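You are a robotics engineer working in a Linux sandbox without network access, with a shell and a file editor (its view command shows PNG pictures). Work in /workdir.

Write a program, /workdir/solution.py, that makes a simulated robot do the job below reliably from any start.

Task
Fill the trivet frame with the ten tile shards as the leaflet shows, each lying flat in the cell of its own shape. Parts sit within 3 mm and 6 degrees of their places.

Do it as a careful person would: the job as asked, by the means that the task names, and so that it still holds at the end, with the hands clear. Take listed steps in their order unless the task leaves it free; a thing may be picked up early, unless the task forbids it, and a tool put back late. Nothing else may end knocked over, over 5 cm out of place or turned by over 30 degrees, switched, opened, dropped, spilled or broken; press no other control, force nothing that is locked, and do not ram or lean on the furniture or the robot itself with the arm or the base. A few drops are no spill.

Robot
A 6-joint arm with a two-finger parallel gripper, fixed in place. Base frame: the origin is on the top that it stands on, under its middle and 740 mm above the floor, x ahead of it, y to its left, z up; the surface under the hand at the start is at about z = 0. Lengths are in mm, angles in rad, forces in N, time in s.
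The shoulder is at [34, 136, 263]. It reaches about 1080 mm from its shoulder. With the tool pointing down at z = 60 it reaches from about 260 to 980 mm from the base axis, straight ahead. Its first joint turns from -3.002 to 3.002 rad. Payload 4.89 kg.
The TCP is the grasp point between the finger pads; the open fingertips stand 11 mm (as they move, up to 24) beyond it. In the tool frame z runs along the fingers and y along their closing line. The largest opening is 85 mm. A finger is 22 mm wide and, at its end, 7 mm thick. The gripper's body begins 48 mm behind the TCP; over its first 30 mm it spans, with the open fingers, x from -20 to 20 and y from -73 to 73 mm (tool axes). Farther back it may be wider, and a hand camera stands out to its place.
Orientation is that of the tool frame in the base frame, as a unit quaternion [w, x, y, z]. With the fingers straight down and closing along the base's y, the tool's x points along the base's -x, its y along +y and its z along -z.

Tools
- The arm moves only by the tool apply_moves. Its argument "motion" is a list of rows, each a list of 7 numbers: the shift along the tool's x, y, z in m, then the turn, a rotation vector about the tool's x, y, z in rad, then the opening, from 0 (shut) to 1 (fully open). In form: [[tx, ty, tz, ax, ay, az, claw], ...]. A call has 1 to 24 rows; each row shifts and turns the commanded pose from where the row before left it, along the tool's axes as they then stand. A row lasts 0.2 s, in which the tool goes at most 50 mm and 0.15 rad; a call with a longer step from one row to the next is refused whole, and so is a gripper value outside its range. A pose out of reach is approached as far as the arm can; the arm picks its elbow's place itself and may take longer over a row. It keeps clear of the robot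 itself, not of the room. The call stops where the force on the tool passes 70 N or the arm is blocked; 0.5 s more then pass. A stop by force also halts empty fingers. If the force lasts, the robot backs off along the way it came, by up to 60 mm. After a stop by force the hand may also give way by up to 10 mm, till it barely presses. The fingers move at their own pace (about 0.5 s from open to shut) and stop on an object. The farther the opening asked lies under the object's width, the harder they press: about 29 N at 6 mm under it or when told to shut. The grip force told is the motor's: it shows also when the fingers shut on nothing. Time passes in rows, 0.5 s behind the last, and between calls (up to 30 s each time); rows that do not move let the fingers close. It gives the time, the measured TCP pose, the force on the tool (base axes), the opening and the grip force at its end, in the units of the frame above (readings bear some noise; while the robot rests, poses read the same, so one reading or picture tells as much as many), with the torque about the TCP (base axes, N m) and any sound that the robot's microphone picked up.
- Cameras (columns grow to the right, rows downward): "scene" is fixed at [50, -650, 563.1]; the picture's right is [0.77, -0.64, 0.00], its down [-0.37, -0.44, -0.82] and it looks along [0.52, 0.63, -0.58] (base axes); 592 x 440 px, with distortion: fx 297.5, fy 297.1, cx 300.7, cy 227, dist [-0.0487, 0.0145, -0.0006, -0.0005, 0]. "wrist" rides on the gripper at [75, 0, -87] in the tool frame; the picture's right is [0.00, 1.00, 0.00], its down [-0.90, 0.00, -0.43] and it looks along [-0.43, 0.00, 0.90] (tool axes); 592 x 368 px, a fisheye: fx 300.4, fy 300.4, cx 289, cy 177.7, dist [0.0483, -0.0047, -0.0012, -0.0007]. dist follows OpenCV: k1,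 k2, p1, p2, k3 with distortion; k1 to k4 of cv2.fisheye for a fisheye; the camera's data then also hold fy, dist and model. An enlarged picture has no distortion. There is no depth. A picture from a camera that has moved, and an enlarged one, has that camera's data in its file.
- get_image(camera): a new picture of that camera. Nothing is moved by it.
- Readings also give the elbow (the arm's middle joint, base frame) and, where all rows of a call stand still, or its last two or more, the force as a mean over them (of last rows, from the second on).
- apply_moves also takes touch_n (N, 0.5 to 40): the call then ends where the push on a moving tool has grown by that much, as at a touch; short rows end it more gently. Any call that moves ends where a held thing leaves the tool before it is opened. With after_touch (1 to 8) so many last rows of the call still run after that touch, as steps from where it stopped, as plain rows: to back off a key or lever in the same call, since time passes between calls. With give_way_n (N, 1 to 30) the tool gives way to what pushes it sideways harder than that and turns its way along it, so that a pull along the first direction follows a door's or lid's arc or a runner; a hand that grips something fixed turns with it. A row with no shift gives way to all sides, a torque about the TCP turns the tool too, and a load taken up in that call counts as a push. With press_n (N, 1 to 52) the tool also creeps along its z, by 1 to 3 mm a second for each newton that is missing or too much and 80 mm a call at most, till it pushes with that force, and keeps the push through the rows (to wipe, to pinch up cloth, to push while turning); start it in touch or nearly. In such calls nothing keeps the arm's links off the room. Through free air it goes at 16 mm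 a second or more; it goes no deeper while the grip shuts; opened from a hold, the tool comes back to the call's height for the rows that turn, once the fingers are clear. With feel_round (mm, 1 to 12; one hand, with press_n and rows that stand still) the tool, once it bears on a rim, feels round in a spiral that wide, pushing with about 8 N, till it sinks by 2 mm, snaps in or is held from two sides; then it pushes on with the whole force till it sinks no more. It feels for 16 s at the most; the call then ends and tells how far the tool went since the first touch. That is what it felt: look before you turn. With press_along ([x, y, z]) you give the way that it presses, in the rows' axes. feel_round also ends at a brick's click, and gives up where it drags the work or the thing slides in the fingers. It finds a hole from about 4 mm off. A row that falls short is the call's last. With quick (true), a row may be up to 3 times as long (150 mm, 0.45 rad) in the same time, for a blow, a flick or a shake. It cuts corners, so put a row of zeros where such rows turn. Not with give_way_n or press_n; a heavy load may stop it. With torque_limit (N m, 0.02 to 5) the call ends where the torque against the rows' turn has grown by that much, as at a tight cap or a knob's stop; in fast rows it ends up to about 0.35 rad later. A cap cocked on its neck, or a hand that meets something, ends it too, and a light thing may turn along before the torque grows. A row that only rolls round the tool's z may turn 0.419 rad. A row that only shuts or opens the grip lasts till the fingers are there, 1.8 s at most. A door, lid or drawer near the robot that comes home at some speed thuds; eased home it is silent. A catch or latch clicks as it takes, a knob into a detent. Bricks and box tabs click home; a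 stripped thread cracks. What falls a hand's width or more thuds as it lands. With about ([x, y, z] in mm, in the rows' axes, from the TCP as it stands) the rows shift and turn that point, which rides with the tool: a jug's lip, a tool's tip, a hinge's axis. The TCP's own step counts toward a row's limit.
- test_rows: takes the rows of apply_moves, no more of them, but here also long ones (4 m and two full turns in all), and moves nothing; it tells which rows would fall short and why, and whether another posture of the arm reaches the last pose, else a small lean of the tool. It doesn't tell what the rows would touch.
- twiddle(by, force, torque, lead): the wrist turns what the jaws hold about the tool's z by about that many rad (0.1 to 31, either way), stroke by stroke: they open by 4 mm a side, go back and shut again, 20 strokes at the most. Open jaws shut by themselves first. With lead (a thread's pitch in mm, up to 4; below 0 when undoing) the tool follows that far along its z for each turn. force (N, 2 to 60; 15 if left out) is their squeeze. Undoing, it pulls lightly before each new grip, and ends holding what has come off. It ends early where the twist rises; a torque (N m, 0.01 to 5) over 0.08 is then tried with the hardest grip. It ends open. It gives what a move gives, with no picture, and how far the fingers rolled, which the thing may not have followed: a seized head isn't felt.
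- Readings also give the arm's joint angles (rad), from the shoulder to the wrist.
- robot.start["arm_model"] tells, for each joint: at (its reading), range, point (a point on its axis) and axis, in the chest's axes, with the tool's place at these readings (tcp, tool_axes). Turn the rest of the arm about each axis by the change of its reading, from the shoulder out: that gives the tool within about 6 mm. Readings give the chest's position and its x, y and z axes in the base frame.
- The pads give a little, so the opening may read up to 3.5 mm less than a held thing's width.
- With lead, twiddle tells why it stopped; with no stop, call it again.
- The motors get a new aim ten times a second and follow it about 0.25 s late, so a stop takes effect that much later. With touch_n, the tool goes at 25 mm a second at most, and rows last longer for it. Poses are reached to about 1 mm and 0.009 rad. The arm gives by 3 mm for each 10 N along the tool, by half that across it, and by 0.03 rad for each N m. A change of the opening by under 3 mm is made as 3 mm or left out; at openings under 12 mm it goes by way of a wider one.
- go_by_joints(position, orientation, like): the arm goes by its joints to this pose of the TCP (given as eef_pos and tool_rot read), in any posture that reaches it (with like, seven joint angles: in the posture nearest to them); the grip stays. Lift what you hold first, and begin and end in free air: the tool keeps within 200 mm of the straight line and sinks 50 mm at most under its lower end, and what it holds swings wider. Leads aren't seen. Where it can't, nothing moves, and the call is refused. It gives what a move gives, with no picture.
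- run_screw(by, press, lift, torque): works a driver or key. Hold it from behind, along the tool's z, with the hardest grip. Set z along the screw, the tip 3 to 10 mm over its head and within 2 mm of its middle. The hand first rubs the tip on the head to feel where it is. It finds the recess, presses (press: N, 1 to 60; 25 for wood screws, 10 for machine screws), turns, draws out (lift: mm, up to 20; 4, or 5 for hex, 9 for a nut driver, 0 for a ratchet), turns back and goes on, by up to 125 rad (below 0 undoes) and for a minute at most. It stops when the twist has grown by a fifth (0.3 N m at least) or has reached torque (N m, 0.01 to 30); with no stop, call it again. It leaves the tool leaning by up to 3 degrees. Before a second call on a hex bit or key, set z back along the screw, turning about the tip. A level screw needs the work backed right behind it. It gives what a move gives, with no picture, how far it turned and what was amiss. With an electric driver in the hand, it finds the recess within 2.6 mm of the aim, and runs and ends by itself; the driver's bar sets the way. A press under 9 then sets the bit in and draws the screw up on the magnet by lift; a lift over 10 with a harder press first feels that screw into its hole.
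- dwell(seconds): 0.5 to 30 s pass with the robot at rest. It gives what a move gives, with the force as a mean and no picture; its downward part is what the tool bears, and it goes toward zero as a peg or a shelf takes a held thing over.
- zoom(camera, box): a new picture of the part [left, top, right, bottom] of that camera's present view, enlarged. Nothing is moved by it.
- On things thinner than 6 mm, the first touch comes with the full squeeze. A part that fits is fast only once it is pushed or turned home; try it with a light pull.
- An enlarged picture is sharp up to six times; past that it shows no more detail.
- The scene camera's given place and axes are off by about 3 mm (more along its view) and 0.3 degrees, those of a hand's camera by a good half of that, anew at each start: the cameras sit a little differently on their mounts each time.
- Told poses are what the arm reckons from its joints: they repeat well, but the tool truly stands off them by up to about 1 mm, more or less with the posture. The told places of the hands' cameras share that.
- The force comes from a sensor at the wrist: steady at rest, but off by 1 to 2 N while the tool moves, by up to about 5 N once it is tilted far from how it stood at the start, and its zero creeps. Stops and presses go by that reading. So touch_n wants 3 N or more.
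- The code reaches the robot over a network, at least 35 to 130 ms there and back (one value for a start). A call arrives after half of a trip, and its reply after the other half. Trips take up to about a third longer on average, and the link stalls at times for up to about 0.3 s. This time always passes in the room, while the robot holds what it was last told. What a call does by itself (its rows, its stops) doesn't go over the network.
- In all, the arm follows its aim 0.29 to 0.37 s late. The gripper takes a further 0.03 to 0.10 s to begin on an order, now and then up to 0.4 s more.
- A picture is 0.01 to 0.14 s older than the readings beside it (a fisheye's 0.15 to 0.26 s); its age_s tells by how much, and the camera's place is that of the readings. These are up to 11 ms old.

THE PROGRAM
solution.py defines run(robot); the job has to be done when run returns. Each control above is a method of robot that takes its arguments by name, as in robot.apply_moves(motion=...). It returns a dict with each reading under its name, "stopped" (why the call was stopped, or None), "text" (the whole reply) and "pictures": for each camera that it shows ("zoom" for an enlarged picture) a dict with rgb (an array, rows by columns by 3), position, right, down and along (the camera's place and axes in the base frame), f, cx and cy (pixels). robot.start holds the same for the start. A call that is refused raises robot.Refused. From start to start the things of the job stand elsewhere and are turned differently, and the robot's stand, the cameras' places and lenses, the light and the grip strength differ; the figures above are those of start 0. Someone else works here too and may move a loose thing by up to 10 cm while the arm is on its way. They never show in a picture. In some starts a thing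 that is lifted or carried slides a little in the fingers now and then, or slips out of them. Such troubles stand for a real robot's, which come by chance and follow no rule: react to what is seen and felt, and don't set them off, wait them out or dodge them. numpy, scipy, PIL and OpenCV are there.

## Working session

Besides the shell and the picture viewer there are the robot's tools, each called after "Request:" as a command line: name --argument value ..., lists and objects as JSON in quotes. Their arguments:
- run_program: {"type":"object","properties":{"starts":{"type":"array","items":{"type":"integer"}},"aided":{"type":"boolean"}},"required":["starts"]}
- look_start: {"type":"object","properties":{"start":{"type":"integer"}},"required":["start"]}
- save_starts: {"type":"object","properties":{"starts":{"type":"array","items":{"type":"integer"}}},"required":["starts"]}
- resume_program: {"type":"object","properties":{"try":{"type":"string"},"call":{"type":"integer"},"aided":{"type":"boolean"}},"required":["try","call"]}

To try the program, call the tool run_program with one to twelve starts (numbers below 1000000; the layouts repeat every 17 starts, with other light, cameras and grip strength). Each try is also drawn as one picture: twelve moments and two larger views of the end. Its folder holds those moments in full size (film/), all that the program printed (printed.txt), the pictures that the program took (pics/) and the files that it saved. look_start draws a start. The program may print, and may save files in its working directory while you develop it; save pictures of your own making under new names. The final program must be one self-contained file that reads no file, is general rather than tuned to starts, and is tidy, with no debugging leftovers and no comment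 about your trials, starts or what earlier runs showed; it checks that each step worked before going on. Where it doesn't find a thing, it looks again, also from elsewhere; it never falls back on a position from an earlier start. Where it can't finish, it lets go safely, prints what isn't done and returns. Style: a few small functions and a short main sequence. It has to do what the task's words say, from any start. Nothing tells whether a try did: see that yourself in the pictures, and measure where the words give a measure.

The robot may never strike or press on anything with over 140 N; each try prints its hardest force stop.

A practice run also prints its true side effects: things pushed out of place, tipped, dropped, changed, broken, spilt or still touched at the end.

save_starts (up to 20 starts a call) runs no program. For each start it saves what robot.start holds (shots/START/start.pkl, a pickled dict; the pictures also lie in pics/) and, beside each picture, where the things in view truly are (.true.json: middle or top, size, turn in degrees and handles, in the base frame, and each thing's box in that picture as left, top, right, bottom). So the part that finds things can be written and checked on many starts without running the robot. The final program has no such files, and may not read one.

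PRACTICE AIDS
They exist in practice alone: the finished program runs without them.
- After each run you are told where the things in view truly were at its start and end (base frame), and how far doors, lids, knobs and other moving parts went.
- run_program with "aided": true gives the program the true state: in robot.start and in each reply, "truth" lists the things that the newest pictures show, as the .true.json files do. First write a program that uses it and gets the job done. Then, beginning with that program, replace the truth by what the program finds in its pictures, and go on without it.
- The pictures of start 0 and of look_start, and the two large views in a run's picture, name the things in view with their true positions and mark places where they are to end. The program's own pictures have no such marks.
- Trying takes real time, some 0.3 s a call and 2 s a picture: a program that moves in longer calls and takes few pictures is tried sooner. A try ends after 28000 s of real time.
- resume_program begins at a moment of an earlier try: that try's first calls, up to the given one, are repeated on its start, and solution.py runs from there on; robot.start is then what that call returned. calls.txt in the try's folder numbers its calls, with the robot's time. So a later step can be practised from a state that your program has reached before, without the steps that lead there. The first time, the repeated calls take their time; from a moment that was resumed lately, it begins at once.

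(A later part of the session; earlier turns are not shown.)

```bash
cd /workdir && cat src/c_arm.py src/d_bench.py
```

```text
# ---------------------------------------------------------------- moving

DOWN = np.diag([-1.0, 1.0, -1.0, 1.0])      # the tool pointing down and closing along y
SHOULDER = np.array([60.0, 0.0, 263.0])     # on the first joint's axis
SIDE, UPPER_ARM, FOREARM, WRIST, HAND = 134.0, 425.0, 392.0, 100.0, 242.0
FULL = 85.0                                 # the widest opening

# Balls that cover the hand, in the tool's axes: x, y, z and radius.
HAND_BALLS = np.array([(0, 35, -5, 20), (0, -35, -5, 20), (0, 52, -45, 28), (0, -52, -45, 28),
                       (0, 0, -85, 45), (80, 20, -100, 24), (80, -20, -100, 24),
                       (0, 0, -140, 45), (0, 0, -190, 48), (0, 0, -250, 62)], float)


def upright(xyz, yaw):
    return pose(xyz, np.multiply.outer(yaw, UP)) @ DOWN


def heading_of(point):
    return np.arctan2(point[1] - SHOULDER[1], point[0] - SHOULDER[0])


def posture(tools):
    """For a stack of tool poses: balls that cover the arm, the wrist's roll and the reach to spare."""
    x, z = tools[:, :3, 0], tools[:, :3, 2]
    wrist = tools[:, :3, 3] - HAND * z - SHOULDER
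    radius = norm(wrist[:, :2], axis=1).clip(SIDE)
    swing = np.arctan2(wrist[:, 1], wrist[:, 0]) - np.arcsin(SIDE / radius)
    left = np.c_[-np.sin(swing), np.cos(swing), 0 * swing]
    link = unit(np.cross(left, z))
    roll = np.arctan2((np.cross(link, x) * z).sum(1), (link * x).sum(1))
    bend = wrist + WRIST * link - SIDE * left
    span = norm(bend, axis=1, keepdims=True)
    along = (UPPER_ARM ** 2 - FOREARM ** 2 + span ** 2) / (2 * span)
    elbow = unit(bend) * along + np.cross(unit(bend), left) * np.sqrt((UPPER_ARM ** 2 - along ** 2).clip(0))
    balls = [(bend + SIDE * left, 62), (bend + 0.5 * SIDE * left, 50), (bend, 62), (elbow, 72)]
    balls += [(elbow * t + bend * (1 - t), 48) for t in np.arange(1, 8) / 8]
    balls += [(elbow * t + SIDE * left, 66) for t in np.arange(3, 9) / 8]
    middles = np.stack([middle for middle, _ in balls], 1) + SHOULDER
    middles = np.concatenate([place(tools, HAND_BALLS[:, :3]), middles], 1)
    radii = np.r_[HAND_BALLS[:, 3], [size for _, size in balls]]
    spare = np.min([span[:, 0] - 172, 806 - span[:, 0], 100 * (2.88 - abs(roll))], axis=0)
    return middles, radii, roll, spare


def polar(T):
    """A tool pose as heading, radius, height, twist and lean, in which moves keep the joints in range."""
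    heading = heading_of(T[:3, 3])
    turned = pose(turn=-heading * UP) @ T
    lean = unit(np.cross(turned[:3, 2], UP)) * tilt_of(T @ DOWN)
    twist = turn_of(pose(turn=-lean) @ turned @ DOWN)[2]
    twist += 2 * np.pi * np.round((-posture(T[None])[2][0] - twist) / (2 * np.pi))
    return np.r_[heading, norm((T[:3, 3] - SHOULDER)[:2]), T[2, 3], twist, lean[:2]]


def sweep(a, b):
    """Tool poses, a row apart, on the way round the robot from polar pose a to b."""
    span = b - a
    length = np.hypot(span[0] * max(a[1], b[1]), norm(span[1:3]))
    turn = np.hypot(span[0] + span[3], norm(span[4:])) + abs(span[0]) * max(norm(a[4:]), norm(b[4:]))
    count = int(max(length / 46, turn / 0.14)) + 1
    heading, radius, height, twist, *lean = np.linspace(a, b, count + 1)[1:].T
    xyz = np.c_[radius * np.cos(heading), radius * np.sin(heading), height] + SHOULDER * [1, 1, 0]
    return pose(xyz, heading[:, None] * UP) @ pose(turn=np.c_[(*lean, 0 * twist)]) @ upright([0, 0, 0], twist)


def line(start, end, step=40.0):
    """Tool poses, a row apart, on the straight way from one pose to another."""
    whole = change(start, end)
    count = int(max(norm(whole[:3]) / step, norm(whole[3:]) / 0.12)) + 1
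    return nudged(start, np.outer(np.arange(1, count + 1) / count, whole))


def rows_for(start, poses, opening):
    steps = inv(np.r_[[start], poses[:-1]]) @ poses
    claw = np.clip(opening / FULL, 0, 1)
    return np.c_[steps[:, :3, 3] / 1000, turn_of(steps), [claw] * len(steps)].tolist()


def leaflet_hull(leaflet):
    """Corners of the wedge that the leaflet and its stand fill."""
    return place(leaflet, [(x, y, z) for x in (-SHEET_HALF, SHEET_HALF)
                           for y, z in (SHEET_FOOT, SHEET_TOP, (STAND_BACK, 0))])


def obstacle_points(leaflet):
    """Points all over the robot's stand and, once it is found, the leaflet."""
    (x0, x1), (y0, y1), heights = PLATE
    points = [grid(np.linspace(x0, x1, 20), np.linspace(y0, y1, 24), heights),
              grid(POLE[0] + np.array([-18, 18]), POLE[1] + np.array([-18, 18]), np.arange(100, 900, 20))]
    if leaflet is not None:
        foot, top, back, *far = leaflet_hull(leaflet)
        section = np.r_[np.linspace(foot, top, 25), np.linspace(top, back, 25)]
        points += [section + (far[0] - foot) * t for t in np.linspace(0, 1, 30)]
    return cKDTree(np.concatenate(points))


class Trouble(Exception):
    """A step did not work out."""


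class Arm:
    """The robot's readings, and its moves past the obstacles that are known."""

    def __init__(self, robot):
        self.robot, self.obstacles = robot, obstacle_points(None)
        self.asked, self.load = FULL, 0.0         # the opening asked for, and the radius of what is held
        self.note(robot.start, None)

    def note(self, reply, aim):
        """Take the readings. Rows go on from the commanded pose, which the arm reaches only roughly."""
        w, *xyz = reply["tool_rot"]
        self.tool = pose(reply["eef_pos"], Rotation.from_quat([*xyz, w]).as_rotvec())
        self.opening, stopped = reply["opening"], reply.get("stopped")
        if stopped or aim is None or (abs(change(aim, self.tool)) > [3, 3, 3, 0.03, 0.03, 0.03]).any():
            aim = self.tool
        self.aim = nudged(aim, 0.25 * change(aim, self.tool))
        return stopped

    def room(self, tools):
        """For each tool pose, how far the arm stays from obstacles and from the ends of its reach."""
        middles, radii, _, spare = posture(tools)
        gaps = self.obstacles.query(middles, distance_upper_bound=150)[0] - radii
        load = self.obstacles.query(place(tools, [25 * UP])[:, 0])[0] - self.load
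        return np.min([gaps.min(1) - 8, load, spare], axis=0).clip(None, 60)

    def reaches(self, poses):
        """Whether the robot itself finds each of these poses, one after the other, within reach."""
        poses = np.array(poses)[np.unique(np.linspace(0, len(poses) - 1, 24).round().astype(int))]
        try:
            return not self.robot.test_rows(motion=rows_for(self.aim, poses, self.asked)).get("would fall short")
        except self.robot.Refused:
            return False

    def follow(self, poses, **guard):
        """Run through these poses and come to rest; tells why the robot stopped early, if it did."""
        poses = np.r_[poses, poses[-1:]]
        rows = rows_for(self.aim, poses, self.asked)
        for first in range(0, len(rows), 24):
            reply = self.robot.apply_moves(motion=rows[first:first + 24], **guard)
            stopped = self.note(reply, poses[:first + 24][-1])
            if stopped:
                return stopped
        return None

    def move(self, poses):
        stopped = self.follow(poses)
        if stopped or norm((self.tool - poses[-1])[:3, 3]) > 8:
            raise Trouble(stopped or "the arm fell short")

    def shift(self, target, step=40.0):
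        self.move(line(self.aim, target, step))

    def rise(self, height):
        self.shift(raised(self.aim, height), 20.0)

    def feel(self, target, step=2.0):
        """Creep to the target; tells whether something stopped the hand on the way."""
        return self.follow(line(self.aim, target, step), touch_n=4.0) is not None

    def grip(self, opening):
        self.asked = opening
        self.note(self.robot.apply_moves(motion=rows_for(self.aim, self.aim[None], opening)), self.aim)

    def routes(self, target):
        """Ways to the target that keep clear of obstacles, the lowest and most direct first."""
        a, b = polar(self.aim), polar(target)
        wanted = min(15.0, *self.room(np.array([self.aim, target]))) - 2
        for lift, steep, swerve, share in itertools.product(
                (0, 60, 140, 240, 340), (1, 0), (0, -70, 70, -150, 150, -250), (0.5, 0.1, 0.9)):
            level = min(a[2], b[2]) + lift
            ends = [np.r_[end[:2], max(end[2], level * steep), end[3:]] for end in (a, b)]
            via = (a + b) / 2
            via[1:] = via[1] + swerve, max(via[2], level), *(a + (b - a) * share)[3:]
            stops = [a, ends[0], via, ends[1], b]
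            poses = np.concatenate([sweep(p, q) for p, q in zip(stops, stops[1:]) if (p != q).any()]
                                   or [target[None]])
            if self.room(poses).min() >= wanted:
                yield poses

    def route(self, target, beyond=()):
        """The best way to the target from which the poses beyond can be reached too, or None."""
        for poses in itertools.islice(self.routes(target), 0, 12, 3):
            if self.reaches([*poses, *beyond]):
                return poses
        return None

    def travel(self, *choices):
        """Go to the first of these poses to which there is a free way."""
        for target in choices:
            poses = self.route(target)
            if poses is not None:
                return self.move(poses)
        raise Trouble("there is no free way")

# ---------------------------------------------------------------- finding things

TWISTS = (2.1, 0.5, -1.05, -2.6)     # four turns of the hand, against its heading, that look all round
STATIONS = [(500, -330, 0), (200, -520, 0), (600, 100, 0), (400, 420, 0)]


def rests(shard, on_frame):
    """Poses, over the origin, in which the shard may have come to lie; the likeliest first."""
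    heights = np.array([0, 11, RIM, FLOOR + THICK] if on_frame else [0, 9]) + THICK / 2
    lying = [pose([0, 0, height]) for height in heights]
    flipped = [T @ pose(turn=[np.pi, 0, 0]) for T in lying[::2]]
    on_edge = [pose(UP * shard.offsets[i], np.cross(UP, shard.normals[i]) * np.pi / 2) for i in range(4)]
    return lying + flipped + on_edge


class Bench:
    """What is known of the things on the table, and the looking that keeps it up to date."""

    def __init__(self, robot):
        self.robot, self.arm = robot, Arm(robot)
        self.lens = robot.start["pictures"]["wrist"]
        self.mount = inv(self.arm.tool) @ camera_pose(self.lens)
        self.mount_error, self.table_tone = np.zeros(6), None
        self.frame, self.leaflet, self.shards = None, None, {}
        self.held, self.stale = None, True     # the shard in the fingers with its pose there; survey due
        self.table = np.zeros((0, 2))      # places where things have stood, so on the table

    def seat(self, name):
        return self.frame @ SEATS[name]

    def is_seated(self, name):
        if name not in self.shards or self.frame is None:
            return False
        off = change(self.seat(name), self.shards[name])
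        return norm(off[:2]) < 2.6 and abs(off[2]) < 1.8 and norm(off[3:5]) < 0.035 and abs(off[5]) < 0.085

    def things(self, without):
        return [(FRAME, self.frame)] + [(SHARDS[name], T) for name, T in self.shards.items() if name != without]

    def gap(self, points, without):
        """How far points stay from the table, the frame and the shards but one."""
        return np.min([points[..., 2], *(slab.distance(T, points) for slab, T in self.things(without))], axis=0)

    def look(self, aim, radius):
        """An enlarged picture of what lies within a radius of a point."""
        ring = place(pose(aim, np.outer(np.arange(16) * np.pi / 8, UP)), [(radius, 0, 0)])[:, 0]
        local = place(inv(self.arm.tool @ self.mount), ring)
        angle = np.arctan2(norm(local[:, :2], axis=1), local[:, 2])[:, None]
        pixels = unit(local[:, :2]) * angle * (1 + self.lens["dist"][0] * angle ** 2) * self.lens["f"]
        pixels, size = pixels + [self.lens["cx"], self.lens["cy"]], np.array(self.lens["rgb"].shape[1::-1])
        corner = pixels.min(0).clip(0, size - 60)
        box = np.r_[corner, pixels.max(0).clip(corner + 60, size)].astype(int).tolist()
        picture = self.robot.zoom(camera="wrist", box=box)["pictures"]["zoom"]
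        view = View(picture, self.arm.tool, self.arm.opening, self.mount_error, self.table_tone, aim)
        if self.leaflet is not None:
            view.hide(leaflet_hull(self.leaflet))
        return view

    def overlook(self, point):
        """Yield wide views straight down from high above a point."""
        arm, heading = self.arm, heading_of(point)
        radius = np.clip(norm((point - SHOULDER)[:2]), 420, 620)
        station = [SHOULDER[0] + radius * np.cos(heading), radius * np.sin(heading), 480]
        if self.leaflet is None and arm.tool[2, 3] < 400:
            arm.rise(420 - arm.tool[2, 3])
        for twist in sorted(TWISTS, reverse=bool(polar(arm.tool)[3] > 0)):
            arm.travel(upright(station, heading + twist) @ pose(turn=[0, 0.44, 0]))
            yield self.look((arm.tool @ self.mount)[:3, 3] * [1, 1, 0], 500)

    def circle(self, frame):
        """Views of the whole frame from four sides."""
        views, middle = [], frame[:3, 3] + UP * RIM / 2
        for twist in sorted(TWISTS, reverse=bool(polar(self.arm.tool)[3] > 0)):
            tools = np.array([upright(middle + UP * height, heading_of(middle) + twist) @ pose([-20, 0, 0])
                              for height in (160, 120, 220)])
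            tools = tools[self.arm.room(tools) > 0]
            if len(tools):
                self.arm.travel(*tools)
                views.append(self.look(middle, FRAME.radius + 10))
        return views

    def frame_in(self, view):
        """The frame's rough pose in a wide view, or None. Its ribs and shards tell which way round it is."""
        def score(T):
            shards = [match(view, SHARDS[name], (T @ SEATS[name])[None], 0.8)[0] for name in seated]
            return match(view, RIBBED, T[None], 0.8)[0] + sum(shards) / 10

        seated = [name for name in SHARDS if self.is_seated(name)]
        found = [best_turn(view, RIBBED, pose([*spot[:2], RIM / 2]), 12)
                 for spot in spots([view], FRAME, view.camera[:3, 3], 500, RIM)[:3]]
        best = max([T @ pose(turn=UP * turn) for T in found for turn in (0, np.pi)], key=score, default=None)
        return best if best is not None and score(best) > 0.45 else None

    def find_frame(self):
        """Seek the frame from above, where it last was and then elsewhere."""
        last = [] if self.frame is None else [self.frame[:3, 3]]
        for station in last + STATIONS:
            for view in self.overlook(np.array(station)):
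                rough = self.frame_in(view)
                if rough is not None:
                    return rough
        raise Trouble("the frame is not to be seen")

    def measure_frame(self, rough):
        """Calibrate the camera on the frame and take the frame's pose; seated shards go with it."""
        views = self.circle(rough)
        if len(views) < 2:
            raise Trouble("the frame is out of reach")
        mount_error, found = calibrate(views, fit(views[0], FRAME, rough, LYING).pose)
        if found.support < 0.7:
            raise Trouble("the frame is not where it was seen")
        seated = [name for name in SHARDS if self.is_seated(name)]
        self.mount_error, self.frame = mount_error, found.pose
        self.shards.update({name: self.seat(name) for name in seated})
        return views

    def survey(self):
        """Find the frame, the leaflet and the loose shards afresh."""
        self.arm.grip(FULL)
        self.leaflet, known = None, self.leaflet
        try:
            rough = self.find_frame()
            views = list(self.overlook(rough[:3, 3]))
            self.table_tone = np.median([view.commonest_tone() for view in views], axis=0)
            found = find_leaflet(views, rough[:3, 3])
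            known = known if found is None else found
        finally:
            self.leaflet, self.arm.obstacles = known, obstacle_points(known)
        for view in views:
            view.table_tone, view.cache = self.table_tone, {}
            view.hide(place(rough, FRAME.corners))
            if known is not None:
                view.hide(leaflet_hull(known))
        self.measure_frame(rough)
        for name in SHARDS:
            if not self.is_seated(name):
                self.spot(name, views)
        self.stale = False
        places = [T[:2, 3] for T in self.shards.values()]
        self.table = np.r_[self.table, place(self.frame, FRAME.corners)[:, :2], np.reshape(places, (-1, 2))]

    def spot(self, name, views):
        """Note where the shard most likely lies in the wide views, or that it is not in them."""
        self.shards.pop(name, None)
        shard, best = SHARDS[name], 0.4
        for spot in spots(views, shard, self.frame[:3, 3], 700, 12)[:3]:
            ring = spot + grid([-1, 1], [-1, 1], [0]) * shard.radius * 0.7
            seeing = [view for view in views if view.read(view.free, view.project(ring)).all()]
            for view in seeing[:2]:
                T = best_turn(view, shard, pose([*spot[:2], THICK / 2]), 9)
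                score = np.mean([match(other, shard, T[None], 0.8) for other in seeing])
                if score > best:
                    self.shards[name], best = T, score

    def hover_over(self, point):
        """Bring the open hand over a point, leaning it where that is needed to reach."""
        arm, heading = self.arm, heading_of(point)
        across = np.array([-np.sin(heading), np.cos(heading), 0])
        twists = sorted(np.arange(-3, 3, 0.5), key=lambda twist: abs(twist - polar(arm.tool)[3]))
        tools = np.array([pose(point + 20 * UP, across * lean) @ upright(80 * UP, heading + twist)
                          for lean in (0, 0.3, -0.3, 0.6, -0.6) for twist in twists])
        arm.asked = FULL
        arm.travel(*tools[arm.room(tools) > 5][::2][:12])

    def search(self, view, name, around, reach):
        """The shard's best fit where its colour shows near a point, however it lies."""
        shard, best = SHARDS[name], Fit(None, 0.0, 0.0)
        for spot in spots([view], shard, around, reach, max(around[2], 12))[:2]:
            ray = spot - view.camera[:3, 3]
            for rest in rests(shard, FRAME.distance(self.frame, spot * [1, 1, 0] + UP) < shard.radius):
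                middle = spot + ray * (rest[2, 3] + 4 - spot[2]) / ray[2]
                guess = best_turn(view, shard, pose([*middle[:2], 0]) @ rest, 12)
                best = max(best, locate(view, shard, guess, LYING), key=lambda found: found.score)
                if best.score > 0.5 and best.support > 0.9:
                    return best
        return best

    def sight(self, name):
        """Measure the shard from where the hand is; if it has gone, seek it round about."""
        shard, spread = SHARDS[name], SEATED if self.is_seated(name) else LYING
        guess = self.shards.pop(name)
        view = self.look(guess[:3, 3], shard.radius + 25)
        found = locate(view, shard, guess, spread)
        if not is_sure(found):
            found = self.search(view, name, guess[:3, 3], 30)
        if not is_sure(found):
            self.hover_over(guess[:3, 3] * [1, 1, 0] + 120 * UP)
            view = self.look(guess[:3, 3], 190)
            rough = self.search(view, name, guess[:3, 3], 160).pose
            if rough is not None:
                self.hover_over(rough[:3, 3])
                found = self.search(self.look(rough[:3, 3], shard.radius + 35), name, rough[:3, 3], 35)
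        if not is_sure(found):
            raise Trouble("it is not where it was last seen")
        self.shards[name] = found.pose

    def measure_hold(self, name, hold):
        """The shard's pose in the tool's axes, as the camera sees it between the fingers."""
        shard, guess = SHARDS[name], self.arm.tool @ hold
        if self.arm.opening < 12:
            raise Trouble("the fingers are empty")
        view = self.look(guess[:3, 3], shard.radius + 15)
        found = locate(view, shard, guess, HELD)
        if not is_sure(found):
            found = locate(view, shard, fit(view, shard, guess, 2.5 * LOOSE).pose, HELD)
        if not is_sure(found):
            raise Trouble("it cannot be made out in the fingers")
        return inv(self.arm.tool) @ found.pose

    def check_frame(self, name, hold):
        """The frame's pose as it shows now, past the shard in the fingers."""
        view = self.look(self.frame[:3, 3], FRAME.radius + 10)
        view.hide(place(self.arm.tool @ hold, SHARDS[name].corners * 1.05))
        found = fit(view, FRAME, self.frame, UNMOVED)
        if found.support < 0.6 or norm(change(self.frame, found.pose)[:2]) > 2:
            self.stale = True
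            raise Trouble("the frame has moved")
        return found.pose

    def inspect(self):
        """Look at the whole frame; gives the shards that are not seen seated in it."""
        views, amiss = self.measure_frame(self.frame), []
        for name, shard in SHARDS.items():
            if self.is_seated(name):
                found = sorted((fit(view, shard, self.seat(name), SEATED) for view in views),
                               key=lambda found: found.score)
                if is_sure(found[len(found) // 2]):
                    continue
            amiss.append(name)
        return amiss


def is_sure(found):
    return found.support > 0.75 and found.score > 0.4
```

```bash
cd /workdir && cat src/e_task.py dev/debug.py dev/t1.py dev/show.py
```

```text
# ---------------------------------------------------------------- handling the shards

PINCH = 4.0       # how far down a shard's sides the fingertips reach
LIFT = 45.0       # from the table to a carried shard
HOVER = 27.0      # from a cell's floor to the shard that is about to go in

Grip = namedtuple("Grip", "tool width opening")


def finger_points(opening):
    y, z = opening / 2, fingertip(opening)
    tips = grid([-11, -4, 4, 11], [y, y + 7, -y, -y - 7], [z])
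    return np.r_[tips, grid([-11, 11], [y + 12, -y - 12], [z - 12, z - 30])]


def pinches(shard):
    """Poses of the fingertips, on the shard's top, that close on two opposite sides; with width and wedge.

    The pads sit toward the narrow end, so that their far edges bear in line with the shard's middle.
    """
    for side in (0, 1):
        a, b = shard.normals[[side, side + 2]]
        across = unit(a - b)
        near, far = shard.offsets[[side, side + 2]] / [a @ across, b @ across]
        middle = across * (near + far) / 2 + 8 * unit(a + b) + UP * THICK / 2
        for turn in (np.pi / 2, -np.pi / 2) if near - far < 72 else ():
            yield upright(middle, np.arctan2(across[1], across[0]) + turn), near - far, norm(a + b)


def fits_cell(bench, name, hold):
    """Whether a shard held like this can be let into its cell before the fingers meet its neighbours."""
    depth = THICK / 2 - place(inv(hold), finger_points(bench.arm.opening))[:, 2].min()
    tool = bench.seat(name) @ inv(hold)
    return depth < 7 and bench.arm.room(np.array([tool, raised(tool, LIFT)])).min() > 0


def grips(bench, name):
    """Grips that reach the shard and keep clear of other things, the best first.

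    An upright, shallow one takes it straight to its cell; the others only fetch it to a better place.
    """
    arm, T, found = bench.arm, bench.shards[name], []
    slide, pitch, roll, yaw = grid([0, -8, 8], np.radians(np.arange(-40, 41, 10)), [0, -0.12, 0.12],
                                   [0, -0.26, 0.26, -0.52, 0.52]).T
    leaning = (pitch != 0) | (roll != 0) | (yaw != 0)
    variants = (pose(np.c_[slide, 0 * slide, np.where(leaning, 7.5, PINCH)], np.outer(yaw, UP))
                @ pose(turn=np.c_[roll, pitch, 0 * roll]))
    for pinch, width, wedge in pinches(SHARDS[name]):
        holds = pinch @ variants @ pose([0, 0, -fingertip(width)])
        tools, placing = T @ holds, bench.seat(name) @ holds
        openings = np.minimum(width + 12 + 55 * abs(yaw), FULL)
        fingers = np.array([np.r_[finger_points(width), finger_points(opening)] for opening in openings])
        gap = np.minimum(bench.gap(place(tools, fingers), name).min(1),
                         (bench.gap(place(tools, HAND_BALLS[2:, :3]), name) - HAND_BALLS[2:, 3]).min(1))
        room = np.minimum(arm.room(tools), arm.room(raised(tools, LIFT)))
        direct = ~leaning & (np.minimum(arm.room(placing), arm.room(raised(placing, LIFT))) > 8)
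        cost = (width / 12 + 4 * wedge + 6 * ~direct + abs(slide) / 4 + 3 * abs(pitch) + 20 * abs(roll)
                + 6 * abs(yaw) + (4 - gap).clip(0) + (15 - room).clip(0) / 5
                + 0.2 * abs(posture(tools)[2] - posture(arm.tool[None])[2]))
        found += [(cost[i], Grip(tools[i], width, openings[i])) for i in np.flatnonzero((gap > 1) & (room > 0))]
    return [grip for _, grip in sorted(found, key=lambda item: item[0])]


def approach(bench, name):
    """Bring the hand over the shard until a fresh look agrees with the grip; None if there is no grip."""
    arm = bench.arm
    arm.asked = FULL
    for looks in range(5):
        choices = grips(bench, name)
        for grip in choices[:4] + choices[4::max(1, len(choices) // 25)]:
            way = arm.route(raised(grip.tool, LIFT), [grip.tool])
            if way is not None:
                break
        else:
            return None
        off = change(arm.tool, way[-1])
        if looks and norm(off[:3]) < 15 and norm(off[3:]) < 0.35:
            return grip
        arm.move(way)
        bench.sight(name)
    raise Trouble("it keeps moving")


def pick(bench, name, grip):
    """Grip and lift the shard; gives its pose in the tool's axes."""
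    arm = bench.arm
    arm.asked = grip.opening
    arm.shift(raised(grip.tool, 14))
    if arm.feel(grip.tool, 4.0) and arm.tool[2, 3] > grip.tool[2, 3] + 1.5:
        raise Trouble("the fingers met something")
    hold = inv(arm.tool) @ bench.shards[name]
    arm.grip(0)
    if not grip.width - 8 < arm.opening < grip.opening - 4:
        arm.grip(grip.opening)
        raise Trouble("the fingers did not close on it")
    bench.held, arm.load = (name, hold), SHARDS[name].radius
    arm.rise(LIFT)
    bench.held = name, bench.measure_hold(name, hold)


def release(bench, rest):
    """Let the held shard go, expecting it to come to rest at a pose, and raise the open hand."""
    arm = bench.arm
    arm.grip(arm.opening + 7)
    bench.shards[bench.held[0]], bench.held, arm.load = rest, None, 0.0
    arm.rise(16)
    arm.asked = FULL
    arm.rise(LIFT - 16)


def free_places(bench, name, start):
    """Places on the table, the handiest first, where the shard lies clear of all and within easy reach."""
    radius, hull = SHARDS[name].radius, cv2.convexHull(np.float32(bench.table))
    low, high = bench.table.min(0), bench.table.max(0)
    points = grid(np.arange(low[0], high[0], 20), np.arange(low[1], high[1], 20), [THICK / 2])
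    points = points[[cv2.pointPolygonTest(hull, tuple(point[:2]), True) > 5 for point in points]]
    clear = np.min([slab.distance(T, points) for slab, T in bench.things(name)], axis=0) - radius
    clear = np.minimum(clear, bench.arm.obstacles.query(points)[0] - radius - 60)
    reach = norm(points[:, :2] - SHOULDER[:2], axis=1)
    cost = (norm(points - start, axis=1) + 0.4 * norm(points - bench.frame[:3, 3], axis=1)
            + 8 * (30 - clear).clip(0) + 4 * (abs(reach - 600) - 230).clip(0))
    return points[clear > 5][np.argsort(cost[clear > 5])]


def set_aside(bench):
    """Lay the held shard flat on a free part of the table."""
    arm, (name, hold) = bench.arm, bench.held
    T = arm.tool @ hold
    face = np.sign(T[2, 2]) * T[:3, 2]
    flat = pose(turn=unit(np.cross(face, UP)) * np.arccos(min(face[2], 1))) @ T
    flat[:3, 3] = 0
    turns = np.outer([0, 0.5, -0.5, 1, -1, 1.6, -1.6, 2.3, -2.3, np.pi], UP)
    tools = np.concatenate([pose(point, turns) @ flat @ inv(hold)
                            for point in free_places(bench, name, T[:3, 3])[:40:4]])
    tools = tools[np.minimum(arm.room(tools), arm.room(raised(tools, LIFT))) > 8]
    arm.travel(*raised(tools[:30:2], LIFT))
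    rest = raised(arm.aim, -LIFT)
    arm.feel(raised(rest, 12), 5.0) or arm.feel(raised(rest, -4))
    release(bench, arm.tool @ hold)


def insert(bench):
    """Carry the held shard over its cell, measure both there, and let it in by touch."""
    arm, (name, hold) = bench.arm, bench.held
    for _ in range(4):
        if not fits_cell(bench, name, hold):
            break
        arm.travel(raised(bench.seat(name) @ inv(hold), HOVER))
        frame = bench.check_frame(name, hold)
        before, hold = hold, bench.measure_hold(name, hold)
        bench.held, slid = (name, hold), change(before, hold)
        if norm(slid[:3]) > 4 or norm(slid[3:]) > 0.08:
            continue
        target = frame @ SEATS[name] @ inv(hold)
        arm.shift(raised(target, 21))
        arm.feel(raised(target, 10), 4.0) or arm.feel(raised(target, -2))
        if arm.tool[2, 3] < target[2, 3] + 7.5:
            return release(bench, bench.seat(name))
        arm.shift(raised(target, HOVER))
    set_aside(bench)


def drag(bench, name, goal):
    """Slide the shard to a pose nearby, with two fingertips pressed lightly on its top."""
    arm, T = bench.arm, bench.shards[name]
    step = change(T, goal) * [1, 1, 0, 0, 0, 1]
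    tools = upright(place(T, [UP * THICK / 2])[0] + UP * fingertip(0), np.arange(0, 6.2, 0.4))
    tools = tools[np.argsort(norm(turn_of(tools @ inv(arm.tool)), axis=1))]
    arm.asked = 0.0
    arm.travel(*raised(tools[np.minimum(arm.room(tools), arm.room(nudged(tools, step))) > 0], 30))
    arm.feel(raised(arm.aim, -38))
    arm.shift(raised(arm.aim, -1.5))
    arm.follow(line(arm.aim, nudged(arm.aim, step), 2.0))
    bench.shards[name] = goal
    arm.rise(16)
    arm.asked = FULL
    arm.rise(LIFT - 16)


def recover(bench):
    """Get the hand empty, open and clear of the table after something went wrong."""
    arm = bench.arm
    if bench.held and arm.opening > 12:
        try:
            return set_aside(bench)
        except Trouble:
            if arm.opening > 12:
                arm.feel(raised(arm.aim, 30 - arm.tool[2, 3]), 4.0)
                return release(bench, arm.tool @ bench.held[1])
    if bench.held:
        name, hold = bench.held
        bench.shards[name], bench.held, arm.load = arm.tool @ hold, None, 0.0
        bench.shards[name][2, 3] = THICK / 2
    arm.follow(line(arm.aim, raised(arm.aim, np.clip(85 - arm.tool[2, 3], 0, 60))))
    arm.grip(FULL)


def advance(bench, name):
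    """Take the shard one step nearer to lying in its cell, and look at the result."""
    off = change(bench.seat(name), bench.shards[name])
    if norm(off[:2]) < 8 and norm(off[3:]) < 0.25 and off[2] < 8:
        drag(bench, name, bench.seat(name))
    else:
        grip = approach(bench, name)
        if grip is None:
            raise Trouble("there is no way to grip it")
        pick(bench, name, grip)
        insert(bench)
    bench.sight(name)


def install(bench, name):
    """Work at one shard until it is seen seated in its cell."""
    for _ in range(10):
        try:
            if bench.stale or name not in bench.shards:
                bench.survey()
            if name not in bench.shards:
                raise Trouble("it is not to be seen")
            if not bench.is_seated(name):
                advance(bench, name)
            if bench.is_seated(name):
                return
        except Trouble as trouble:
            print(f"{name} shard: {trouble}")
            recover(bench)


def run(robot):
    bench, amiss = Bench(robot), list(SHARDS)
    for _ in range(2):
        for name in amiss:
            install(bench, name)
        amiss = bench.inspect()
        if not amiss:
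            break
    print(f"Not done: {', '.join(amiss)}" if amiss else "All ten shards lie in their cells.")


# ---- development wrapper
import pickle, sys, time, traceback
np.set_printoptions(precision=1, suppress=True, linewidth=170)
LOG, EV, _print = [], open('events.txt', 'w'), print
def ev(*a): _print(f'{STATE.get("clock", 0):5.0f}', *a, file=EV, flush=True)
def print(*a): _print(f'{STATE.get("clock", 0):.0f}s', *a); ev('PRINT', *a)
STATE = {}
def short(T): return f'{T[:3, 3]} yaw {np.degrees(np.arctan2(T[1, 0], T[0, 0])):.1f} tilt {np.degrees(tilt_of(T)):.1f}'
_look, _note, _fit, _locate, _run = Bench.look, Arm.note, fit, locate, run
def look(self, aim, radius):
    v = _look(self, aim, radius); v.n = len(LOG)
    LOG.append(dict(tag=sys._getframe(1).f_code.co_name, aim=np.array(aim), p=v.tool[:3, 3].copy(), R=v.tool[:3, :3].copy(), opening=self.arm.opening,
        pic=dict(rgb=v.rgb.astype(np.uint8), f=v.f, cx=v.centre[0], cy=v.centre[1], right=v.told[:3, 0], down=v.told[:3, 1], along=v.told[:3, 2], position=v.told[:3, 3]),
        me=self.mount_error.copy(), tone=v.table_tone, frame=self.frame, leaflet=self.leaflet, shards=dict(self.shards), held=self.held, fits=[], truth=STATE.get('truth'), clock=STATE.get('clock')))
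    return v
def note(self, reply, aim):
    STATE['clock'] = reply['clock']
    if reply.get('stopped') and 'touch' not in reply['stopped']: ev('STOP', reply['stopped'], reply['eef_pos'], reply['opening'], reply['contact_force'])
    if reply.get('sound') or 'thud' in reply['text']: ev('SOUND', reply.get('sound'), reply['eef_pos'])
    return _note(self, reply, aim)
def fit(view, slab, guess, spread):
    f = _fit(view, slab, guess, spread); LOG[view.n]['fits'].append((slab.name, guess, spread, tuple(f)))
    if sys._getframe(1).f_code.co_name in ('check_frame',): ev(f'  #{view.n} frame', change(guess, f.pose)[:3], f'{f.score:.2f} {f.support:.2f}')
    return f
def locate(view, slab, guess, spread):
    f = _locate(view, slab, guess, spread); c = change(guess, f.pose); n, l = (x[3][1] for x in LOG[view.n]['fits'][-2:])
    ev(f'  #{view.n}', sys._getframe(1).f_code.co_name, slab.name, short(f.pose), 'd', c[:3], np.degrees(c[3:]), f'near {n:.2f} far {l:.2f} sup {f.support:.2f}')
    return f
def traced(f, after=None):
    def g(*a, **k):
        ev(f.__name__, *[x for x in a if isinstance(x, str)], a[0].arm.tool[:3, 3], a[0].arm.opening); r = f(*a, **k)
        if after: after(*a)
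        return r
    return g
def surveyed(b):
    ev('frame', short(b.frame), 'mount', b.mount_error * [1, 1, 1, 1e3, 1e3, 1e3], 'leaflet', None if b.leaflet is None else short(b.leaflet))
    ev(*[f'{n} {T[:2, 3].round()} {np.degrees(np.arctan2(T[1, 0], T[0, 0])):.0f};' for n, T in b.shards.items()])
Bench.look, Arm.note, Bench.survey = look, note, traced(Bench.survey, surveyed)
_pick = pick
def pick(bench, name, grip):
    ev('pick', name, short(grip.tool @ DOWN), f'w {grip.width:.0f} o {grip.opening:.0f}'); return _pick(bench, name, grip)
_release = release
def release(bench, rest):
    ev('release at', ((bench.arm.tool @ bench.held[1]) - rest)[:3, 3]); return _release(bench, rest)
set_aside, drag, recover = map(traced, (set_aside, drag, recover))
def run(robot):
    zoom = robot.zoom
    def z(**k):
        r = zoom(**k); STATE['truth'] = r.get('truth'); return r
    robot.zoom = z
    try: _run(robot)
    finally: pickle.dump(LOG, open('log.pkl', 'wb')); ev('cpu', round(time.process_time()))
import sys,time,glob,pickle,json
exec(open('src/a_parts.py').read()+open('src/b_vision.py').read())
sys.path.insert(0,'dev'); from sheet import sheet
np.set_printoptions(precision=2,suppress=True,linewidth=170)
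def things(s):
    T={}
    for f in glob.glob(f'shots/{s%17}/pics/*.true.json')+glob.glob(f'shots/{s%17+17}/pics/*.true.json'):
        for t in json.load(open(f))['things']: T[t['name'].split()[0]]=t
    return T
def mk(l,tone=None,aim=None,me=np.zeros(6)):
    T=np.eye(4); T[:3,:3]=l['R']; T[:3,3]=l['p']; p=l['pic']
    if aim is None: aim=p['position']-p['along']*p['position'][2]/p['along'][2]
    return View(p,T,l['opening'],me,tone,aim)
def draw(v,items=()):
    im=v.rgb[:,:,::-1].astype(np.uint8).copy(); cv2.drawContours(im,cv2.findContours(v.free,1,1)[0],-1,(255,0,255),1)
    for pr,T in items:
        for a,b in zip(pr.corners[:4],np.roll(pr.corners[:4],1,0)):
            u=np.int32(v.project(place(T,[a,b]))*16); cv2.line(im,tuple(u[0]),tuple(u[1]),(0,255,0),1,cv2.LINE_AA,4)
    return im
def yaw(T): return np.degrees(np.arctan2(T[1,0],T[0,0]))
if __name__=='__main__':
  ims=[draw(mk(l)) for l in pickle.load(open('runs/004_start2/log.pkl','rb')) if l['tag']=='fingers'][:5:2]
  for f in sorted(glob.glob('runs/006_*/log.pkl')):
    s=int(f.split('start')[1].split('/')[0]); L=pickle.load(open(f,'rb'))[1:]; T=things(s); t0=time.time()
    v0=mk(L[0]); V=[v0]+[mk(l,v0.table_tone) for l in L[1:]]
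    sp=spots(V[:1],FRAME,v0.camera[:3,3],600,RIM)
    c=[best_turn(v0,FRAME,pose([*p[:2],RIM/2]),12) for p in sp[:3]]; sc=match(v0,FRAME,np.array(c),0.8); F=c[np.argmax(sc)]
    F,sup=refine(v0,FRAME,F,[5,5,1,.003,.003,.05])
    lf,ls=find_leaflet(V,F[:3,3])
    tl=T.get('leaflet',dict(centre=[0,0],yaw=0))
    print(s,'frame',F[:2,3]-T['trivet']['centre'][:2],round((yaw(F)-T['trivet']['yaw']+180)%360-180,1),sc,round(sup,2),'leaf',lf[:2,3]-tl['centre'][:2],round((yaw(lf)-tl['yaw']+180)%360-180,1),round(ls,2),end=' ')
    for v in V:
        v.hide(place(lf,np.r_[sheet_points([(-215,-5),(215,-5),(215,305),(-215,305)]),grid([-210,210],[97],[0])])); v.hide(place(F,FRAME.corners*1.03)); v.hide(grid([-122,148],[-215,130],[63,100]))
    rk=[]
    for n,pr in SHARDS.items():
        sp=spots(V,pr,F[:3,3],700,12); e=norm(sp[:,:2]-T[n]['centre'][:2],axis=1); k=np.argmax(e<20) if (e<20).any() else -1
        if k!=0: rk.append((n,int(k)))
    print(rk,round(time.time()-t0,1))
  ims.append(draw(V[0],[(FRAME,F)])); sheet(ims,'view/a.png',4,440)
def overlay(v,pr,T,pad=12):
    u=v.project(place(T,pr.corners)); lo=np.maximum(u.min(0)-pad,0).astype(int); hi=np.minimum(u.max(0)+pad,592).astype(int)
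    c=(lo+hi)//2; h=int((hi-lo).max()/2); lo=c-h
    k=900/(2*h); M=np.array([[k,0,-lo[0]*k],[0,k,-lo[1]*k]])
    im=cv2.warpAffine(np.uint8(255*(v.rgb[:,:,::-1]/255)**.7),M,(900,900),flags=cv2.INTER_CUBIC)
    px,_,w=marks_in(v,pr,T[None])
    for p,a,b,f in zip(px[0],w[0]==1,w[0],v.read(v.free,px[0])):
        if b>0 and f: cv2.circle(im,tuple(np.int32((p-lo)*k*16)),28,(0,255,0) if a>.25 else (0,0,255),-1,cv2.LINE_AA,4)
    return im
def err(T,G): return np.r_[(T-G)[:3,3],np.degrees(turn_of(T@inv(G)))]
```

```bash
cd /workdir && head -60 runs/009_start4/events.txt | cut -c1-220; cat dev/t2.py; cat dev/test1.py | head -60
```

```text
    0 survey [ 368.3 -432.3  242.2] 85.2
   35 frame [ 530.2 -220.4   13. ] yaw 180.0 tilt 0.0 mount [-0.7 -0.2  0.4  0.3 -1.9 -1. ] leaflet [ 479.7 -561.4    0. ] yaw -175.7 tilt 0.0
   35 green [ 572. -391.] 161; white [ 816. -264.] -14; purple [ 349. -341.] -7; red [ 479. -396.] 109; black [ 917. -288.] -85; yellow [ 689. -163.] 133; grey [535. -75.] 29; pink [446.  -6.] -99; orange [ 724. -355.] 1
   45   #9 sight green [ 571.2 -389.6   10.5] yaw 159.8 tilt 0.7 d [-0.8  1.   2. ] [-0.6 -0.5 -1.1] near 0.59 far 0.63 sup 1.00
   45 pick green [ 563.1 -387.3   38.4] yaw -21.3 tilt 0.7 w 33 o 45
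   53 PRINT green shard: the fingers did not close on it
   53 recover [ 563.1 -387.7   41.3] 45.2
   57   #10 sight green [ 570.3 -394.5   10.7] yaw 159.7 tilt 0.5 d [-0.9 -4.9  0.1] [ 0.2  0.1 -0.1] near 0.61 far 0.64 sup 1.00
   57 pick green [ 562.3 -392.3   38.5] yaw -21.4 tilt 0.5 w 33 o 45
   64 PRINT green shard: the fingers did not close on it
   64 recover [ 562.9 -392.    41. ] 45.6
   69   #11 sight green [ 568.2 -400.7   10.7] yaw 159.1 tilt 0.5 d [-2.1 -6.2 -0. ] [-0.   0.  -0.6] near 0.60 far 0.62 sup 1.00
   69 pick green [ 560.3 -398.4   38.5] yaw -22.0 tilt 0.5 w 33 o 45
   77   #12 measure_hold green [ 567.9 -401.1   55.9] yaw 159.0 tilt 0.7 d [-0.1 -0.3 -0. ] [ 0.2 -0.3 -0.1] near 0.65 far 0.64 sup 1.00
   79   #13 frame [0.3 0.  0. ] 0.52 0.92
   79   #14 measure_hold green [ 489.5 -243.6   56.5] yaw -179.9 tilt 3.7 d [-1.5 -0.4  2.8] [1.1 3.4 0.2] near 0.55 far 0.60 sup 1.00
   84 STOP stopped in row 5: the force on the tool changed by as much as was asked; the commanded pose now lies on the row's line, as far along as the tool got [483.2, -242.7, 56.8] 34.0 [-0.6, 0.3, -0.4]
   84 release at [-0.1  0.1  6.6]
   88   #15 sight green [ 491.4 -242.4   26.8] yaw 179.9 tilt 0.1 d [0.3 0.8 0.3] [ 0.1 -0.1 -0.1] near 0.60 far 0.61 sup 1.00
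   92   #16 sight white [ 815.1 -264.1   10.7] yaw -14.7 tilt 0.9 d [-1.1 -0.1  2.2] [-0.3 -0.9 -0.5] near 0.56 far 0.62 sup 1.00
   92 pick white [ 807.2 -260.8   38.9] yaw -20.6 tilt 0.9 w 28 o 40
   98 PRINT white shard: the fingers did not close on it
   98 recover [ 807.3 -261.7   39.3] 40.0
  103   #17 sight white [ 814.8 -263.4   10.1] yaw 0.2 tilt 5.7 d [-0.3  0.7 -0.6] [-4.6 -2.3 14.7] near 0.14 far 0.20 sup 0.33
  106   #18 search white [ 731.5 -283.1    9.1] yaw -14.8 tilt 0.1 d [ 0.  -0.1  0.6] [-0.   0.  -0.4] near 0.65 far 0.67 sup 1.00
  108   #19 search white [ 731.6 -283.1   10.2] yaw -14.8 tilt 3.2 d [-0.9  0.4  1.7] [-1.3 -2.9 -0.2] near 0.58 far 0.62 sup 1.00
  111   #20 sight white [ 731.9 -283.4    9.4] yaw -14.8 tilt 3.1 d [ 0.2 -0.2 -0.7] [0.  0.1 0. ] near 0.61 far 0.62 sup 1.00
  111 pick white [ 723.1 -279.6   37.3] yaw -20.7 tilt 3.1 w 28 o 40
  119 PRINT white shard: the fingers did not close on it
  119 recover [ 723.6 -280.3   41.6] 40.0
  123   #21 sight white [ 735.6 -273.    10.8] yaw -15.2 tilt 0.9 d [ 3.8 10.4  1.3] [ 1.2  1.9 -0.4] near 0.55 far 0.58 sup 1.00
  123 pick white [ 727.8 -269.8   39. ] yaw -21.1 tilt 0.9 w 28 o 40
  132 PRINT white shard: the fingers did not close on it
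  132 recover [ 728.1 -269.9   41.1] 40.0
  136   #22 sight white [ 731.1 -283.7   10.7] yaw -14.9 tilt 0.6 d [ -4.5 -10.7  -0.1] [-0.3  0.4  0.3] near 0.54 far 0.58 sup 1.00
  136 pick white [ 723.5 -280.4   38.9] yaw -20.8 tilt 0.6 w 28 o 40
  145 PRINT white shard: the fingers did not close on it
  145 recover [ 723.8 -280.6   41.2] 40.0
  149   #23 sight white [ 735.  -274.4   10.6] yaw -15.7 tilt 0.7 d [ 3.8  9.3 -0.1] [ 0.1 -0.1 -0.8] near 0.56 far 0.59 sup 1.00
  149 pick white [ 727.4 -271.1   38.8] yaw -21.6 tilt 0.7 w 28 o 40
  156 PRINT white shard: the fingers did not close on it
  156 recover [ 726.9 -271.1   41. ] 40.0
  161   #24 sight white [ 731.9 -284.9   10.7] yaw -15.3 tilt 0.6 d [ -3.1 -10.5   0.1] [-0.   0.   0.5] near 0.55 far 0.58 sup 1.00
  161 pick white [ 724.2 -281.6   38.9] yaw -21.2 tilt 0.6 w 28 o 40
  168 PRINT white shard: the fingers did not close on it
  168 recover [ 724.7 -281.5   41.3] 40.0
  173   #25 sight white [ 732.2 -285.5   10.6] yaw -15.1 tilt 0.6 d [ 0.4 -0.6 -0. ] [-0.  -0.   0.1] near 0.62 far 0.62 sup 1.00
  173 pick white [ 724.6 -282.2   38.8] yaw -21.0 tilt 0.6 w 28 o 40
  180 PRINT white shard: the fingers did not close on it
  180 recover [ 725.5 -282.4   41.4] 40.0
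  184   #26 sight white [ 732.4 -286.4   10.6] yaw -14.9 tilt 0.6 d [ 0.1 -0.9 -0. ] [-0.   0.   0.2] near 0.62 far 0.62 sup 1.00
  184 pick white [ 724.7 -283.1   38.8] yaw -20.8 tilt 0.6 w 28 o 40
  192 PRINT white shard: the fingers did not close on it
  192 recover [ 725.2 -283.6   41.3] 40.0
  196   #27 sight white [ 732.1 -288.    10.7] yaw -14.8 tilt 0.7 d [-0.3 -1.7  0. ] [-0.  -0.1  0.2] near 0.62 far 0.62 sup 1.00
  196 pick white [ 724.3 -284.8   38.9] yaw -20.7 tilt 0.7 w 28 o 40
  204 PRINT white shard: the fingers did not close on it
  204 recover [ 724.7 -285.1   41.3] 40.0
  209   #28 sight white [ 732.2 -288.8   10.8] yaw -14.3 tilt 0.8 d [ 0.1 -0.8  0.1] [-0.  -0.1  0.4] near 0.62 far 0.62 sup 1.00
  209 pick white [ 724.4 -285.6   39. ] yaw -20.2 tilt 0.8 w 28 o 40
exec(open('dev/t1.py').read().split("if __name__")[0]); exec(open('src/c_arm.py').read()); exec(open('dev/test1.py').read().split('def shot')[0]); np.set_printoptions(precision=2); exec(open('dev/show.py').read())
L=[l for l in pickle.load(open('runs/008_start4/log.pkl','rb')) if l['tag']!='scene']
tone=mk(L[0],aim=L[0]['aim']).table_tone
F=pose([530,-220,11],UP*np.pi)
V=[]
def tp(l):
    t=[t for t in l['truth'] if t['name'].startswith(l['name'])][0]; G=truth_pose(t); G[2,3]=np.mean(t['foot_top_z']); return G
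for l in L:
    if l['tag'] in('hoverframe','end'):
        v=mk(l,tone,l['aim']); V.append(v)
        if l['tag']!='end': v.hide(place(tp(l),SHARDS[l['name']].corners*1.05))
t0=time.time(); me,F,sup=calibrate(V,F); print(me[:3],me[3:]*1000,F[:3,3],turn_of(F@pose(turn=UP*np.pi))*1000,time.time()-t0,sup)
exec(sys.argv[1] if len(sys.argv)>1 else '')
rng=np.random.default_rng(0); E={}; ims=[]
for l in L*2:
    if l['tag']=='end': continue
    n=l['name']; G=tp(l)
    v=mk(l,tone,l['aim'],me); t0=time.time()
    sp=np.array([3,3,.7,.01,.01,.06] if l['tag'] in('pre','seated') else [2,2,1.5,.04,.04,.05])
    T,sup=fit(v,SHARDS[n],nudged(G,rng.normal(size=6)*sp*np.array([1,1,0.3,.3,.3,1])),sp)
    h=inv(v.tool)@T
    if l['tag']=='lift': h0=h
    E.setdefault(l['tag'],[]).append(np.r_[err(T,G),sup])
    if l['tag'][:5]=='hover': E.setdefault('d'+l['tag'],[]).append(np.r_[err(h,h0),sup])
    if l['tag']=='hoverframe':
        v.hide(place(T,SHARDS[n].corners*1.05)); T2,s2=fit(v,FRAME,F,[1,1,.5,.001,.001,.005]); E.setdefault('F',[]).append(np.r_[err(T2,F),s2])
    elif sup<.7 or abs(err(T,G)).max()>2: ims.append(overlay(v,SHARDS[n],T)); print(n,l['tag'],err(T,G),sup)
for k,e in E.items(): print(f'{k:12s}',np.mean(e,0),np.std(e,0),np.abs(e).max(0)[:6],np.min(e,0)[6].round(2))
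print(time.time()-t0)
if ims: sheet(ims[:6],'view/a.png',3,660)

import pickle, json, glob, os
np.set_printoptions(precision=1,suppress=True,linewidth=170)
LOG=[]
def truth_pose(t):
    n=t['name'].split()[0]; T=pose(t['centre'],UP*np.radians(t['yaw']))
    if n in OUTLINES:
        o=np.array(OUTLINES[n]); T=T@pose([*(centroid(o)-(o.min(0)+o.max(0))/2),0]); T[2,3]=8.5
    return T
def pinch(sh,pair,back=8,depth=4):
    a,b=sh.normals[pair],sh.normals[pair+2]; c=unit(a-b); ra=sh.offsets[pair]/(a@c); rb=sh.offsets[pair+2]/-(b@c)
    mid=c*(ra-rb)/2+unit(a+b)*back; w=ra+rb
    return [upright(mid+UP*(THICK/2-depth+fingertip(w)),np.arctan2(c[1],c[0])+s*np.pi/2) for s in (1,-1)],w
def shot(robot,arm,tag,name,aim,rad):
    t=place(inv(arm.tool),aim+np.c_[rad*np.cos(np.arange(16)*np.pi/8),rad*np.sin(np.arange(16)*np.pi/8),np.zeros(16)])-[75,0,-87]
    c=t@np.array([[0,1,0],[-.9038,0,-.428],[-.428,0,.9038]]).T
    r=np.hypot(c[:,0],c[:,1]); th=np.arctan2(r,c[:,2]); u=c[:,:2]/r[:,None]*(th*(1+.0483*th**2))[:,None]*300.4+[289,177.7]
    box=[int(b) for b in (*np.maximum(u.min(0),0),*np.minimum(u.max(0),[592,368]))]
    r=robot.zoom(camera='wrist',box=box)
    tr=r.get('truth') or []
    LOG.append(dict(tag=tag,name=name,pic=r['pictures']['zoom'],p=arm.tool[:3,3].copy(),R=arm.tool[:3,:3].copy(),opening=arm.opening,truth=tr,aim=aim,box=box))
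    t=[t for t in tr if t['name'].startswith(name)]
    return t[0] if t else None
def run(robot):
  try:
    s=int(os.getcwd().split('start')[1]); T={}
    for f in glob.glob(f'/workdir/shots/{s%17}/pics/*.true.json'):
        for t in json.load(open(f))['things']: T[t['name'].split()[0]]=truth_pose(t)
    arm=Arm(robot); lf=T['leaflet'].copy(); lf[2,3]=0; arm.obstacles=obstacle_points(lf)
    F=T['trivet'].copy(); F[2,3]=FRAME_EDGE/2
    for k,(n,sh) in enumerate(SHARDS.items()):
        pair=0 if n in('yellow','grey') else 1
        G,w=pinch(sh,pair); S=F@SEATS[n]
        g=max(G,key=lambda g:arm.room(np.array([T[n]@g,S@g,raised(T[n]@g,45)])).min())
        if arm.room(np.array([T[n]@g,S@g,raised(T[n]@g,45)])).min()<0: print(n,'skip'); continue
        arm.asked=FULL; arm.travel(raised(T[n]@g,45))
        t=shot(robot,arm,'pre',n,T[n][:3,3],sh.radius+25)
        if k==1: LOG.append(dict(tag='scene',pic=robot.zoom(camera='scene',box=[150,50,450,300])['pictures']['zoom']))
        P=truth_pose(t); arm.asked=w+14; arm.shift(P@g); e=(arm.tool-P@g)[:3,3]
        arm.grip(0); o1=arm.opening; hold=inv(arm.tool)@P
        st=arm.shift(raised(arm.tool,45))
        t=shot(robot,arm,'lift',n,(arm.tool@hold)[:3,3],sh.radius+15)
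        print(n,'w',round(w,1),'err',e,'open',o1,arm.opening,st,'tilt',t['tilt'],(truth_pose(t)-arm.tool@hold)[:2,3],t['foot_top_z'],round((arm.tool@hold)[2,3]-8.5,1))
        tgt=S@inv(hold)
        try: arm.travel(raised(tgt,28))
        except Blocked as b: print('blocked',b); continue
        t=shot(robot,arm,'hover',n,(arm.tool@hold)[:3,3],sh.radius+15); shot(robot,arm,'hoverframe',n,F[:3,3],130)
        print('  hover tilt',t['tilt'],(truth_pose(t)-arm.tool@hold)[:2,3],t['foot_top_z'],round((arm.tool@hold)[2,3]-8.5,1),end=' ')
        for h in (9,8.5):
            arm.shift(raised(tgt,h)); print((arm.tool-raised(tgt,h))[:3,3],round(np.degrees(turn_of(arm.tool@inv(tgt))[2]),1),end=' ')
        print(arm.feel(raised(tgt,-1.5)),(arm.tool-tgt)[:3,3])
        arm.grip(w+8); arm.shift(raised(arm.tool,25)); arm.asked=FULL; arm.shift(raised(arm.tool,20))
        t=shot(robot,arm,'seated',n,S[:3,3],sh.radius+25)
        print('  seated',t['tilt'],(truth_pose(t)-S)[:2,3],round(np.degrees(turn_of(truth_pose(t)@inv(S))[2])),t['foot_top_z'])
    arm.travel(upright([*(F[:2,3]+[75,0]),150],0)); shot(robot,arm,'end','trivet',F[:3,3],130)
  finally: pickle.dump(LOG,open('log.pkl','wb'))
```

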